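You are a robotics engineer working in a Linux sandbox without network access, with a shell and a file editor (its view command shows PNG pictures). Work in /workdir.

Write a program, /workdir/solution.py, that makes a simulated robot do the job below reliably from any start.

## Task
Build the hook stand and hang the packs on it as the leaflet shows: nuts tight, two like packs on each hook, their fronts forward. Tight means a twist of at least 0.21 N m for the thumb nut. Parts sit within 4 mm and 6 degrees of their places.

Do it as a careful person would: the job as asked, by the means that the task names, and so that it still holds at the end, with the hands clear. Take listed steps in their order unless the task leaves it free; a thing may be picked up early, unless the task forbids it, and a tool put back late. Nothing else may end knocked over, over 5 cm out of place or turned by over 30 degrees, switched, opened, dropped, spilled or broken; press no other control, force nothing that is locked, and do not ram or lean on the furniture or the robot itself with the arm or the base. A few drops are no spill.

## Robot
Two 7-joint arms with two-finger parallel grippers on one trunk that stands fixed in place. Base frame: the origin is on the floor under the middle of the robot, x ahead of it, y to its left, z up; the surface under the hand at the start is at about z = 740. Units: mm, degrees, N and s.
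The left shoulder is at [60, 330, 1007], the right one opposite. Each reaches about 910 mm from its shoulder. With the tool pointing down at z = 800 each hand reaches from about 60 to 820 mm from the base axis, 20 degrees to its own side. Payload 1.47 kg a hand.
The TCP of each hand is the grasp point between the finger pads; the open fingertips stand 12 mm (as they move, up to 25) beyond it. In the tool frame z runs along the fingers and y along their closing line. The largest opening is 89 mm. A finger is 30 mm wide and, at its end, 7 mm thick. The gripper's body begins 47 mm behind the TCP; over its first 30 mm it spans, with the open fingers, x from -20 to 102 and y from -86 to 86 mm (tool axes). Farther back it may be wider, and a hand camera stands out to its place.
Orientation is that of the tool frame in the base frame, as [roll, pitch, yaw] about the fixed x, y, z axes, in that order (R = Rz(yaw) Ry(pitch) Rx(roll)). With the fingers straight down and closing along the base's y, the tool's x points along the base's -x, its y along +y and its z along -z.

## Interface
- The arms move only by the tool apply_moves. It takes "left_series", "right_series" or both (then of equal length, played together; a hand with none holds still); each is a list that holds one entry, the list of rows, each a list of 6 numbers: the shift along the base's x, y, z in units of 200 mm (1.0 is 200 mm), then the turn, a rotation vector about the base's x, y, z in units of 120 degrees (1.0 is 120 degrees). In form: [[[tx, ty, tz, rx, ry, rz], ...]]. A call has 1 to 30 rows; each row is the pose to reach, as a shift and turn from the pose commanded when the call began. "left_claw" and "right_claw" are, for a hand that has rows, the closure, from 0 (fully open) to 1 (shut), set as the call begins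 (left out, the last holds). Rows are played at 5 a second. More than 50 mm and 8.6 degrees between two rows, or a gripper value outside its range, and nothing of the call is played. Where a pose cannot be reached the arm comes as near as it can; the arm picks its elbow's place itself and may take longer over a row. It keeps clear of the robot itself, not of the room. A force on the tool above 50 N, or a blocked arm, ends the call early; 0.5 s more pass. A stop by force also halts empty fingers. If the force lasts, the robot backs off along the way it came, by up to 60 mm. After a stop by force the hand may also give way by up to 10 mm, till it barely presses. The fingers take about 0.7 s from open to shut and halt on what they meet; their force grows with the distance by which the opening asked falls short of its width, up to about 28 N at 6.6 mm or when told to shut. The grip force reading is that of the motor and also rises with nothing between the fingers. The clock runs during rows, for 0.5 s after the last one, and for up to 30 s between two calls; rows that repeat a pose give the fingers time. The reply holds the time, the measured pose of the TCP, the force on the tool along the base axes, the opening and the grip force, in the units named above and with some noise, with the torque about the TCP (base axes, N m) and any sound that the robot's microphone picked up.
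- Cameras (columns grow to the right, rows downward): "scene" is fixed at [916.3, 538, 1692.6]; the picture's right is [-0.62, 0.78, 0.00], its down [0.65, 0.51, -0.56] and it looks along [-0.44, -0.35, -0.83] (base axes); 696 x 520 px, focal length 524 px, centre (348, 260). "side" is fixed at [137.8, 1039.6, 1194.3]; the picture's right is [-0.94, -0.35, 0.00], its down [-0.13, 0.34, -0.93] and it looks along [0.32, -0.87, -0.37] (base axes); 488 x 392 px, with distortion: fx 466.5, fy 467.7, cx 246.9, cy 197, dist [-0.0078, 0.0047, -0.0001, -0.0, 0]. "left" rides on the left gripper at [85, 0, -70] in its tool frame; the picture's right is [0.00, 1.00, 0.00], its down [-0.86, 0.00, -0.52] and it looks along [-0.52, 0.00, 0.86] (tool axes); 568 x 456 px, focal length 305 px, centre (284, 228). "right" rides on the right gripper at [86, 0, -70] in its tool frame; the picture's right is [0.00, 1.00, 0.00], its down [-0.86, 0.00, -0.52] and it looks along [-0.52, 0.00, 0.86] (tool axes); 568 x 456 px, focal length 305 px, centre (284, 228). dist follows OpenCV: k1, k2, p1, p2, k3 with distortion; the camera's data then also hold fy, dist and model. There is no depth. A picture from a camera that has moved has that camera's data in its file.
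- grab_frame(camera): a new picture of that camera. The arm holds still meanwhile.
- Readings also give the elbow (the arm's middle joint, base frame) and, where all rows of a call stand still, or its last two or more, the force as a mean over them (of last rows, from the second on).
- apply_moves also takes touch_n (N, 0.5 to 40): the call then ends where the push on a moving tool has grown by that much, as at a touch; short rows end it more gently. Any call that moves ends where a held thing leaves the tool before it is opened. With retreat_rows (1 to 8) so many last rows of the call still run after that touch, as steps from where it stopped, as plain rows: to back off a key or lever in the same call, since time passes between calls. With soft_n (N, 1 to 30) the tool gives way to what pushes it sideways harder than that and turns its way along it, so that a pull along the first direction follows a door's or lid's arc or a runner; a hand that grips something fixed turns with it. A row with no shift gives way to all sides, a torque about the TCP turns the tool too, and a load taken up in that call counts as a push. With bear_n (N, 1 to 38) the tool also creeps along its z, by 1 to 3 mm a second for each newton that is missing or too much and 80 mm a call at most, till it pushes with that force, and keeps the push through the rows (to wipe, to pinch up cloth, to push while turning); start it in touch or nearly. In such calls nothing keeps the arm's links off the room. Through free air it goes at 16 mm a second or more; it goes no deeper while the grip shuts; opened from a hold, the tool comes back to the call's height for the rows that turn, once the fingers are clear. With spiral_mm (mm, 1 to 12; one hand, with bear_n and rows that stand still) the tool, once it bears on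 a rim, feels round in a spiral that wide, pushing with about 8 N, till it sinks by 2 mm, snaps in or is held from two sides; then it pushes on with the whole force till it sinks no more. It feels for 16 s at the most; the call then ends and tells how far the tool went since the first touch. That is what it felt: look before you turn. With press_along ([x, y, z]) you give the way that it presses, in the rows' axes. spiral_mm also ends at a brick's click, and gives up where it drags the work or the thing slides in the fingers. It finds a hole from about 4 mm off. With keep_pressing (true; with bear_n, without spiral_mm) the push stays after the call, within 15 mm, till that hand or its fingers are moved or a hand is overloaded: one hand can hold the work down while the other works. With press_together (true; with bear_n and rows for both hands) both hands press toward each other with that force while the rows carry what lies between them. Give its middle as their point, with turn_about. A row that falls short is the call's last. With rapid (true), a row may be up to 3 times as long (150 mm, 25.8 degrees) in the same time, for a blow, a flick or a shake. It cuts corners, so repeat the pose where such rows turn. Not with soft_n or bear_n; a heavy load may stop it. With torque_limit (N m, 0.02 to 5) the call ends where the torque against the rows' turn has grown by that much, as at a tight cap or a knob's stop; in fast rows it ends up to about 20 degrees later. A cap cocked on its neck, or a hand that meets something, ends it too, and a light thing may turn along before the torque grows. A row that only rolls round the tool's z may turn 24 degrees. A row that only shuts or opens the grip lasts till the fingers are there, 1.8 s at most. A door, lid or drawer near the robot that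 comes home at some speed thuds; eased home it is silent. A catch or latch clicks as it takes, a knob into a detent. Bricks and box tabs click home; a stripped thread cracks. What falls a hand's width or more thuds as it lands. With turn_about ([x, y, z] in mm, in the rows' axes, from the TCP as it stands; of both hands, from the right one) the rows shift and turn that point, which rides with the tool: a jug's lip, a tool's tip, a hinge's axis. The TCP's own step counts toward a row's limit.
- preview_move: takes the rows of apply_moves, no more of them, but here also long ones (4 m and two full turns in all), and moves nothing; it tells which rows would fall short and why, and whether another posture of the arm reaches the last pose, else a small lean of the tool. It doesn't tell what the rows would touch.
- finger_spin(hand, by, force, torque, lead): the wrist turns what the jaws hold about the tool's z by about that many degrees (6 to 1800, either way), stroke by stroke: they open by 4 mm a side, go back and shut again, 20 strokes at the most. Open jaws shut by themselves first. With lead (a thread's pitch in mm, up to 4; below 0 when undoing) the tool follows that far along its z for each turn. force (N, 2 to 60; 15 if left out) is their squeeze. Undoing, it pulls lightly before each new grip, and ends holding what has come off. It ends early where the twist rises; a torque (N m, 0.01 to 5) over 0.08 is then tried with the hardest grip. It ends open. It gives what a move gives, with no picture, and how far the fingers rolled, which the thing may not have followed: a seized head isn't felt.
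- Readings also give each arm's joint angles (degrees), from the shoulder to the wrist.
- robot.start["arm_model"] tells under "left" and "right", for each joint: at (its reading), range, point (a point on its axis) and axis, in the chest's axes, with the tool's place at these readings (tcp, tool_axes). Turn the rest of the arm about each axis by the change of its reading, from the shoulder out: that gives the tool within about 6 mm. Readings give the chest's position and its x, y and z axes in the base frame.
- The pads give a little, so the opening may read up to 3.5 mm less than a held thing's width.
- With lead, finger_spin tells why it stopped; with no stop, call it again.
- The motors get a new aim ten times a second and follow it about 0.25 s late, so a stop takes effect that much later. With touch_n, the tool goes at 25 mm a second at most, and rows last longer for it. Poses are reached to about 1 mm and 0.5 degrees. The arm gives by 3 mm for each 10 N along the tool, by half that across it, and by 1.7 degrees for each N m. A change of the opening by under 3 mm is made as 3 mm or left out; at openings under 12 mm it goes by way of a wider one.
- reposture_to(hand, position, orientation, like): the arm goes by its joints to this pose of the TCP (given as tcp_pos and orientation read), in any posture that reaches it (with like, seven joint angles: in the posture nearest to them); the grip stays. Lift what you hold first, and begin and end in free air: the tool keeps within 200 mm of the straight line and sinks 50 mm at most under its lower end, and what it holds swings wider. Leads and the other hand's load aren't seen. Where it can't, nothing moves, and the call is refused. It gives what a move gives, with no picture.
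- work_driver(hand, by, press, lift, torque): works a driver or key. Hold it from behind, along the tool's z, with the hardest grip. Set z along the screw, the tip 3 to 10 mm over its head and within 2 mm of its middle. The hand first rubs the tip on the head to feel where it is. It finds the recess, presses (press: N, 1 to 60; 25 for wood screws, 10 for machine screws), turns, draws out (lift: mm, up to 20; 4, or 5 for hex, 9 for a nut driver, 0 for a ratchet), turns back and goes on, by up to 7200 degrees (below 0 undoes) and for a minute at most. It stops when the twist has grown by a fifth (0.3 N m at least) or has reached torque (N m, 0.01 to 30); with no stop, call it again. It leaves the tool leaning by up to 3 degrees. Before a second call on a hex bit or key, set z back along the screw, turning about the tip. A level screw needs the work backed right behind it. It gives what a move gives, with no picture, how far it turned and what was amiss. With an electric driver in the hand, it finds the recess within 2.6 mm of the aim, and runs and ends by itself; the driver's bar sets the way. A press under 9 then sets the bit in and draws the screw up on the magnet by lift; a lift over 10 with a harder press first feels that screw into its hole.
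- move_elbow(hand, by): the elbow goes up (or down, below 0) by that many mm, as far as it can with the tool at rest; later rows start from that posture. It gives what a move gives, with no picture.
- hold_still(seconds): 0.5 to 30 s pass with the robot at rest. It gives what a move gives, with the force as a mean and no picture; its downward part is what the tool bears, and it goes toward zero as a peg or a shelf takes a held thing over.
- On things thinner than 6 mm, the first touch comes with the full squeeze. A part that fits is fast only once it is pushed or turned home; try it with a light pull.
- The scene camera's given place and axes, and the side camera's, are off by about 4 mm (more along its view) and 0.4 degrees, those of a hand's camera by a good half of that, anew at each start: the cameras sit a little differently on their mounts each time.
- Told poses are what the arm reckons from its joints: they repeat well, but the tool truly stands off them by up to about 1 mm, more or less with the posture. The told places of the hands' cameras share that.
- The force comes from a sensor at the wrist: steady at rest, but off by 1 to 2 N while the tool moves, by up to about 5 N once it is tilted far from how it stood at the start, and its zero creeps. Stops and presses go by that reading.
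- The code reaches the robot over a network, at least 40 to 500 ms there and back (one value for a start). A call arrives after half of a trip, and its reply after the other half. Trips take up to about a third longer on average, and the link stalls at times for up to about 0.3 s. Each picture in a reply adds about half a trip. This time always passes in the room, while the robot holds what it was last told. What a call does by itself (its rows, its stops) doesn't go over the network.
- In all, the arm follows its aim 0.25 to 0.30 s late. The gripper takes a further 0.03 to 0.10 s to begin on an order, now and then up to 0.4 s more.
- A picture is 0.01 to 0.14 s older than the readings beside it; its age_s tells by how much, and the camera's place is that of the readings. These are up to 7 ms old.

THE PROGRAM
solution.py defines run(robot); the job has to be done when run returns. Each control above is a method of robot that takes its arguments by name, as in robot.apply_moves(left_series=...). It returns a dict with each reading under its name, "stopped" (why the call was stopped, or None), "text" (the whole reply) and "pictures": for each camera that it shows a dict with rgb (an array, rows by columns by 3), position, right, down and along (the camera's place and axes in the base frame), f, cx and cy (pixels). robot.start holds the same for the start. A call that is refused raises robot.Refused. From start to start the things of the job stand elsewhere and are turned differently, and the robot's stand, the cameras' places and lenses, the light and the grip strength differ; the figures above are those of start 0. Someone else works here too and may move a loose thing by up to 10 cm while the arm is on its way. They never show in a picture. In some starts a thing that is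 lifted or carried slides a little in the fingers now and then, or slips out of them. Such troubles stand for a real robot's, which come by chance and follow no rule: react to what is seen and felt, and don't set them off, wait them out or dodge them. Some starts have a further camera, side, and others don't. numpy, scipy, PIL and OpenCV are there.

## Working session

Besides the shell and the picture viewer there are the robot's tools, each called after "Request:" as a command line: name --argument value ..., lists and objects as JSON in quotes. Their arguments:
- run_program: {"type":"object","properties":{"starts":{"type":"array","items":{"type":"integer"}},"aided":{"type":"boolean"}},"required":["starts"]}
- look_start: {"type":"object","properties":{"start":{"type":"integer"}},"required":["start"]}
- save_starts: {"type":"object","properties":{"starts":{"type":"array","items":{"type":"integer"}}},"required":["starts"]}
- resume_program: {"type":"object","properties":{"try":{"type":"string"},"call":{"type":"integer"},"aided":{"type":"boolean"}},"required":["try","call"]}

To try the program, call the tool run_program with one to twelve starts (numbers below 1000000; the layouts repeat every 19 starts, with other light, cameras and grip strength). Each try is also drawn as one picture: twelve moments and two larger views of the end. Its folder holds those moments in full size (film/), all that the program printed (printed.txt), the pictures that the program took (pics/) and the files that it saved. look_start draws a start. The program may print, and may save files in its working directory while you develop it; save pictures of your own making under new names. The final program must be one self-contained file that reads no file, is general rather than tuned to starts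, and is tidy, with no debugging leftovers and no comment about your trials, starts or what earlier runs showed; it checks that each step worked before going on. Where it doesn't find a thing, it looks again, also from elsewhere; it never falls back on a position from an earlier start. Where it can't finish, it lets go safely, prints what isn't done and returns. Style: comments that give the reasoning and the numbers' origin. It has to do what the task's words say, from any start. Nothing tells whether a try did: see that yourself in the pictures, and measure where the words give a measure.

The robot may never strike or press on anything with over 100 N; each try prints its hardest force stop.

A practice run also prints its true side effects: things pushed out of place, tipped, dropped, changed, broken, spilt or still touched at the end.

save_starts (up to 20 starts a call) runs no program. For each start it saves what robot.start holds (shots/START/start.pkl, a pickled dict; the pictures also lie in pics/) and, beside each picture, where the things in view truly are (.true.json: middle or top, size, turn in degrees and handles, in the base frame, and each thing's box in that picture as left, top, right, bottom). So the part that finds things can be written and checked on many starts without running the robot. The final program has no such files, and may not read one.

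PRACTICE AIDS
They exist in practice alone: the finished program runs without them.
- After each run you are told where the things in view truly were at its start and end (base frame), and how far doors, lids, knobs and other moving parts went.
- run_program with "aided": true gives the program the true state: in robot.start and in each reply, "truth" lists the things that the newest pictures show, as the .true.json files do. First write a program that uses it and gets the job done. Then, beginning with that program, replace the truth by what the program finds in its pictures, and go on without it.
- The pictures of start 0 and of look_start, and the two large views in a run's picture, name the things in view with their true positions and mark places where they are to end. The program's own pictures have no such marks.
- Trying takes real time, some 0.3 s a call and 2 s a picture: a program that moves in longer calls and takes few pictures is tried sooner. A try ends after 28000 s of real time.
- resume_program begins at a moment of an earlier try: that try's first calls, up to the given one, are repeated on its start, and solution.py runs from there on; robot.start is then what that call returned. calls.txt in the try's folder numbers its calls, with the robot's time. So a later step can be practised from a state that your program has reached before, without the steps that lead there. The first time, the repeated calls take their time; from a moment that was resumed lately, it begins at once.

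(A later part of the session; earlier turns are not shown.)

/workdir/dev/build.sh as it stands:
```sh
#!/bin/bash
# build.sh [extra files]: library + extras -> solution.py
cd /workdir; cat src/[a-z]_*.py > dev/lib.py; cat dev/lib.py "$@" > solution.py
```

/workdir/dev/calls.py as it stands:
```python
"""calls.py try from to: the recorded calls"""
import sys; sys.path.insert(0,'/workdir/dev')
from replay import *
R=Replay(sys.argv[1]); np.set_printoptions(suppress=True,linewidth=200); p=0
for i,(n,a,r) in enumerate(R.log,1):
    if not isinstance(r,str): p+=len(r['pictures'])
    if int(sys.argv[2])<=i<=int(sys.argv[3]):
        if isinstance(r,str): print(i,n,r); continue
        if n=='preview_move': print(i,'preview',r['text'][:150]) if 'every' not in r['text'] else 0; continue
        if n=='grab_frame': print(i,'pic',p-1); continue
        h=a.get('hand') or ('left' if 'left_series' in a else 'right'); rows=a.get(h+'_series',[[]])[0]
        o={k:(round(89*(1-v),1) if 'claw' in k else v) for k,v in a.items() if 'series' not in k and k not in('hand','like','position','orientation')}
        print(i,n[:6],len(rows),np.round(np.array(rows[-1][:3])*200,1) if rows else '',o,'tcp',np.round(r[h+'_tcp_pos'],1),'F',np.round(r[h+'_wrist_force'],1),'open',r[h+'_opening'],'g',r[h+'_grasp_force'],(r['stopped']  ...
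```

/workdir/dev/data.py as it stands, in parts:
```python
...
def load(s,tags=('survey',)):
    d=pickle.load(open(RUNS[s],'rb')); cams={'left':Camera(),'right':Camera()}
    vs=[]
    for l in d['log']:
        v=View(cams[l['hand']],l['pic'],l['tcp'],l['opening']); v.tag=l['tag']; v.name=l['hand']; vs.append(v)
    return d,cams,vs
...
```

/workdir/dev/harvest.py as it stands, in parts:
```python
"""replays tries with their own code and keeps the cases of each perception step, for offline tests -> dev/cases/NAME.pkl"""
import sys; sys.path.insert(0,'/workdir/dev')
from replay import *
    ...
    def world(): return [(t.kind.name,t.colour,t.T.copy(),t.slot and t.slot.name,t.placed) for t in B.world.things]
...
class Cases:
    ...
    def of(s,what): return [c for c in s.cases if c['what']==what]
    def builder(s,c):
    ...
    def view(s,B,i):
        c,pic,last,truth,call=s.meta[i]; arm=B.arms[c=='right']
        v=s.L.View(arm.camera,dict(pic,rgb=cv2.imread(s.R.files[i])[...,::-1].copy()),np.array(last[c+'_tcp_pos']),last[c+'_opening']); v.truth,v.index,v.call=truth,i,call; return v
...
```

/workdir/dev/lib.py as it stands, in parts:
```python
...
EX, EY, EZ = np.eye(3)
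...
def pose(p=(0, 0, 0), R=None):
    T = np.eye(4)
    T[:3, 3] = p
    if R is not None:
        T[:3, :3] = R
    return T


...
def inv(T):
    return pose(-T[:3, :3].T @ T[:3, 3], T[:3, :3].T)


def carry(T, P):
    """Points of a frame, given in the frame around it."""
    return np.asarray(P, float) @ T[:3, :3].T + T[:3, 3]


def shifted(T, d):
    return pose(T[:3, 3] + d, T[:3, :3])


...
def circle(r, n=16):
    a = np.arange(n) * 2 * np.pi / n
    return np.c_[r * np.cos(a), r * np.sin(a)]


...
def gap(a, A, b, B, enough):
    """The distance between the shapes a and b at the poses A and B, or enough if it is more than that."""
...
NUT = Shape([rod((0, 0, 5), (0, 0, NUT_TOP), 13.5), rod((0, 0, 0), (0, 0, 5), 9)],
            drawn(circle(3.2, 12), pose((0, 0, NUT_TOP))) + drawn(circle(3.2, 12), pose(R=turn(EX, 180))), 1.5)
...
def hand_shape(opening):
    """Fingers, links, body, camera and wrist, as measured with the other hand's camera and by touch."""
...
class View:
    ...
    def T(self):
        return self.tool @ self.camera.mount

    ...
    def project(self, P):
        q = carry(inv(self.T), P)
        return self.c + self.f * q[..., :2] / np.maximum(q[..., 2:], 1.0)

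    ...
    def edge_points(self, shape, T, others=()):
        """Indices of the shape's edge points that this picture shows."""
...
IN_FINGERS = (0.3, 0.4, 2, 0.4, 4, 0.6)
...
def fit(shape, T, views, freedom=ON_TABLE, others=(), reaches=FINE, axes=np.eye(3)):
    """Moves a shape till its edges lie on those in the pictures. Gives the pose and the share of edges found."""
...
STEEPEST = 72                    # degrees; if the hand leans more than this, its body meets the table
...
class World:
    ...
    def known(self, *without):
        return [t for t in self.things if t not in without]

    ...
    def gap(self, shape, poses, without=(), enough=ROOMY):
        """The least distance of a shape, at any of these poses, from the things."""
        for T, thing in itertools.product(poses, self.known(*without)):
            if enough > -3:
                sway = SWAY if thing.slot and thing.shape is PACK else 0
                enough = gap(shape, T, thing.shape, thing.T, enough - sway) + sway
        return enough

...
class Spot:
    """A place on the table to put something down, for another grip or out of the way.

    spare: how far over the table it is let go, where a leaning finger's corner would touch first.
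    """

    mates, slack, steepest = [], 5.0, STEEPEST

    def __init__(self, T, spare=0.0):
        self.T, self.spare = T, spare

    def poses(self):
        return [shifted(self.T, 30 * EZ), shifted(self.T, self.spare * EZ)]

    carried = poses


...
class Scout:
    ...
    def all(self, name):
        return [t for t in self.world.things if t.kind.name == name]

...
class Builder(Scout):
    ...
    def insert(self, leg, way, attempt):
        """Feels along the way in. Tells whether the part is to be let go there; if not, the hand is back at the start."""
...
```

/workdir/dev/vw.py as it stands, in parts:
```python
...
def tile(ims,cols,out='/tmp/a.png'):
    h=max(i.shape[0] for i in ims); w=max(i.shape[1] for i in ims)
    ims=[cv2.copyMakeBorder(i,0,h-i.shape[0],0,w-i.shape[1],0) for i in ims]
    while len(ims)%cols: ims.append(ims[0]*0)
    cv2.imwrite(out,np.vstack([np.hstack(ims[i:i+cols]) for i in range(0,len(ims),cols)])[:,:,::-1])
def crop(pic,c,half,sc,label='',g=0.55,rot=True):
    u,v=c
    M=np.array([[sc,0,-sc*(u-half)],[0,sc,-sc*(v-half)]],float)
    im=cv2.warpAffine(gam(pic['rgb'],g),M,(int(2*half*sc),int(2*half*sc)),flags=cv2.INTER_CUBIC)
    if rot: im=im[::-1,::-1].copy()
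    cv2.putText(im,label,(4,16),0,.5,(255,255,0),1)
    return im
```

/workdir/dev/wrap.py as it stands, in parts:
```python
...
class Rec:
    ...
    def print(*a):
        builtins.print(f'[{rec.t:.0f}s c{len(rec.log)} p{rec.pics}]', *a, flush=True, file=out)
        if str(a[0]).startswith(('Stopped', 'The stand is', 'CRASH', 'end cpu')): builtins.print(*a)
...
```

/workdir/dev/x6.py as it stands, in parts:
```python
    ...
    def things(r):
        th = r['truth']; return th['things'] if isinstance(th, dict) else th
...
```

View /tmp/a.png

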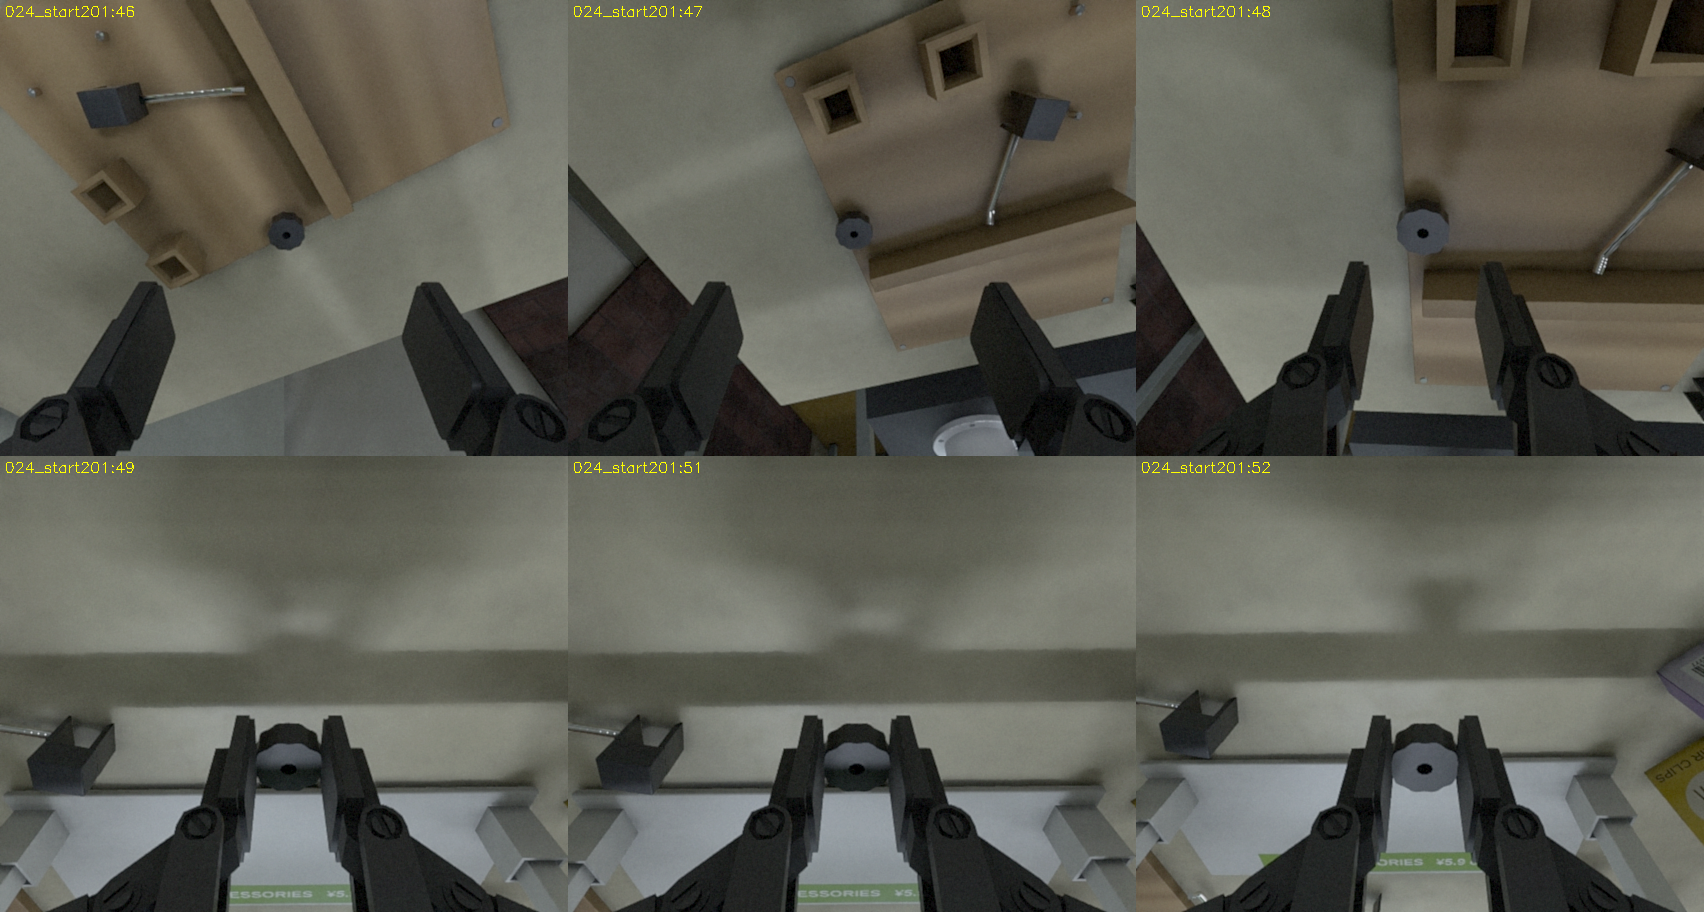

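```bash
cd /workdir && cat > /tmp/n1.py <<'EOF'
import sys; sys.path.insert(0,'/workdir/dev')
from harvest import *
import lib as L
from lib import *
C=Cases('024_start201',L); ims=[]
for c in C.of('grip'):
    if c['view'] in (43,49,51):
        B=C.builder(c); v=C.view(B,c['view']); T=v.tool@inv(c['G'])
        im=crop(dict(rgb=v.rgb),(288,300),70,4,str(c['view']),rot=False)
        for uv in v.project(carry(T,NUT.P[v.edge_points(NUT,T)])): cv2.circle(im,np.int32(((uv-(218,230))*4).round()),1,(255,0,0),-1)
        ims.append(im)
        print(c['view'],[(d,round(fit(NUT,shifted(T,-d*EZ),[v],IN_FINGERS,axes=v.tool[:3,:3])[1],2)) for d in(0,3,6,9)])
        if c['view']==49:
            t=B.world.things[c['thing']]
            for z in(775,769): 
                tool=pose((600.3,-50.2,z),v.tool[:3,:3]); print(z,[(str(x),round(gap(hand_shape(27)[0],tool,x.shape,x.T,30),1)) for x in B.world.known(t) if gap(hand_shape(27)[0],tool,x.shape,x.T,30)<30])
            print(B.all('bar')[0].T.round(1),v.tool.round(2))
tile(ims,3)
EOF
python3 /tmp/n1.py; python3 dev/calls.py 024_start201 244 250 20; python3 -c "
import pickle
d=pickle.load(open('/workdir/runs/024_start201/rec.pkl','rb')); print(d['log'][208][2]['text'][:900])"
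```

```text
245 apply_ 9 [-2.6  1.6  0. ] {} tcp [599.6 -50.  799.3] F [-0.4  0.8  0.4] open 26.4 g 23.7  
246 apply_ 18 [  0.    0.  -50.1] {'touch_n': 4} tcp [599.7 -50.  775.1] F [-0.6  0.6  1. ] open 26.4 g 23.3 stopped in row 11 (l 
247 apply_ 2 [0. 0. 0.] {'left_claw': 40.4} tcp [599.7 -50.  775. ] F [-0.4  0.6  0.5] open 40.1 g 0.0  
248 apply_ 7 [-0.3  0.1 55. ] {} tcp [599.5 -50.  829.9] F [-0.2  0.5  0.4] open 40.1 g 0.0  
249 apply_ 2 [0. 0. 0.] {'left_claw': 89.0} tcp [599.6 -50.  829.8] F [-0.1  0.4  0.7] open 88.8 g 0.0  
t: 487.9
left_tcp_pos: [600.3, -50.2, 775.4]
left_orientation: [179.6, 0.0, -0.3]
left_wrist_force: [-0.3, 0.8, 0.8]
left_wrist_torque: [-0.13, -0.04, 0.01]
left_opening: 26.4
left_grasp_force: 23.5
left_joint angles: [25.6, 51.1, 13.9, 74.6, -12.7, 55.7, 41.3]
left_elbow: [289.0, 205.9, 1151.0]
right_tcp_pos: [300.1, -559.9, 1079.8]
right_orientation: [179.8, 0.1, 79.8]
right_wrist_force: [-0.3, -0.3, 0.4]
right_wrist_torque: [0.04, -0.03, 0.0]
right_opening: 88.8
right_grasp_force: 0.1
right_joint angles: [2.8, -36.2, -33.1, 124.4, -18.8, 87.0, -103.8]
right_elbow: [-75.9, -365.2, 1270.2]
left joints allow a turn about the tool's z of: [230.0, -160.0]
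chest position: [0.1, 0.1, 1007.0]
chest axes: [[1.0, 0.0, 0.0], [0.0, 1.0, 0.0], [0.0, 0.0, 1.0]]
stopped in row 12 (left hand): the force on the tool changed by as much as was asked; the commanded pose now lies on the row's line, as farTraceback (most recent call last):
  File "/tmp/n1.py", line 9, in <module>
    im=crop(dict(rgb=v.rgb),(288,300),70,4,str(c['view']),rot=False)
       ^^^^
NameError: name 'crop' is not defined
```

View /tmp/a.png

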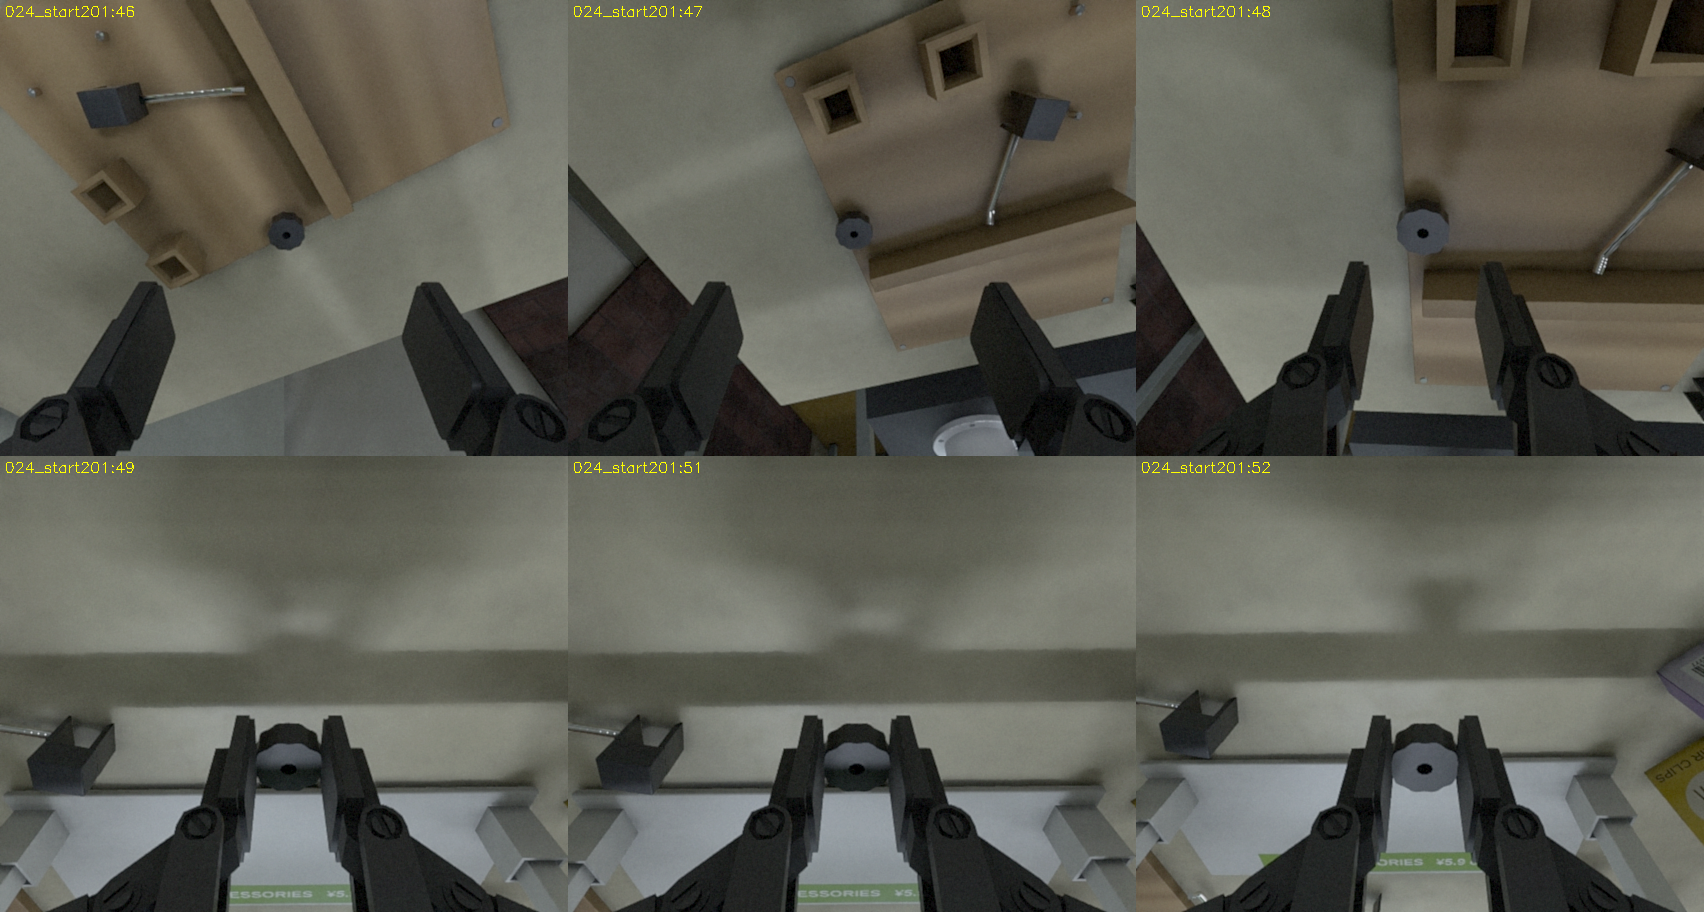

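```bash
cd /workdir && sed -i 's/^import lib as L/from vw import crop\nimport lib as L/' /tmp/n1.py && python3 /tmp/n1.py
```

```text
43 [(0, np.float32(0.73)), (3, np.float32(0.61)), (6, np.float32(0.18)), (9, np.float32(0.28))]
49 [(0, np.float32(0.49)), (3, np.float32(0.09)), (6, np.float32(0.35)), (9, np.float32(0.51))]
775 [('bar', np.float64(24.6))]
769 [('bar', np.float64(24.6))]
[[  0.    1.    0.  510.3]
 [ -1.    0.    0.  -40.4]
 [  0.   -0.    1.  874.6]
 [  0.    0.    0.    1. ]] [[ 1.000e+00 -1.000e-02  0.000e+00  6.000e+02]
 [-1.000e-02 -1.000e+00 -1.000e-02 -4.960e+01]
 [ 0.000e+00  1.000e-02 -1.000e+00  7.988e+02]
 [ 0.000e+00  0.000e+00  0.000e+00  1.000e+00]]
51 [(0, np.float32(0.56)), (3, np.float32(0.07)), (6, np.float32(0.33)), (9, np.float32(0.38))]
```

View /tmp/a.png

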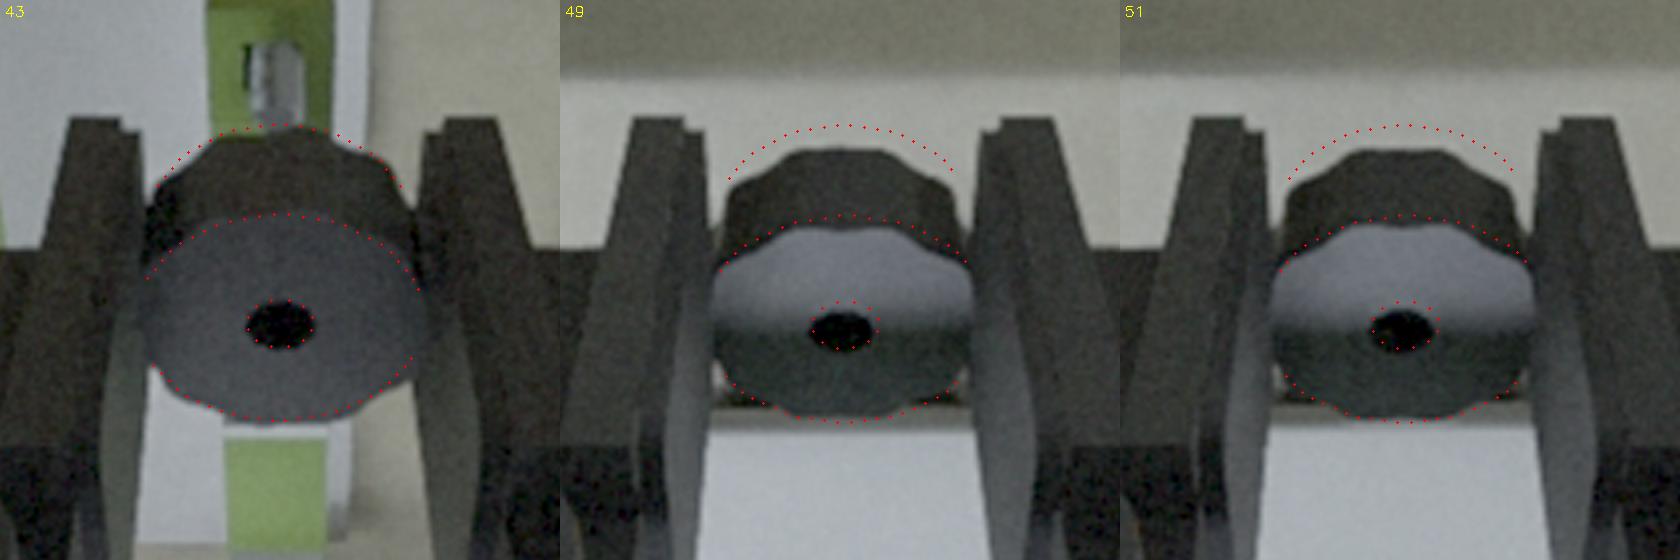

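```bash
cd /workdir && python3 - <<'EOF'
import sys; sys.path.insert(0,'dev'); from ed import *
sub(F,"mates, slack, steepest = [], 5.0, STEEPEST","mates, slack, steepest = [], 10.0, STEEPEST")
EOF
bash dev/build.sh dev/wrap.py && timeout 500 python3 dev/mock.py 3 2>&1 | tail -8
```

```text
The back pink pack sits 3.7 mm and 180.0 degrees off its place.
[1777s cpu 210] right pink pack -> spot cost 8.9 tilts 1 0
[1810s cpu 213] right pink pack -> back pink pack cost 3.8 tilts 8 9
The back pink pack sits 3.3 mm and 179.9 degrees off its place.
The back pink pack sits 3.6 mm and 179.9 degrees off its place.
Stopped: the back pink pack cannot be put in place.
Not done: back pink pack, back yellow pack, back blue pack, back purple pack, front pink pack, front yellow pack, front blue pack, front purple pack.
layout ['3'] sim 1871 pics 220 calls 799 cpu 216 hits 0 filled 10
```

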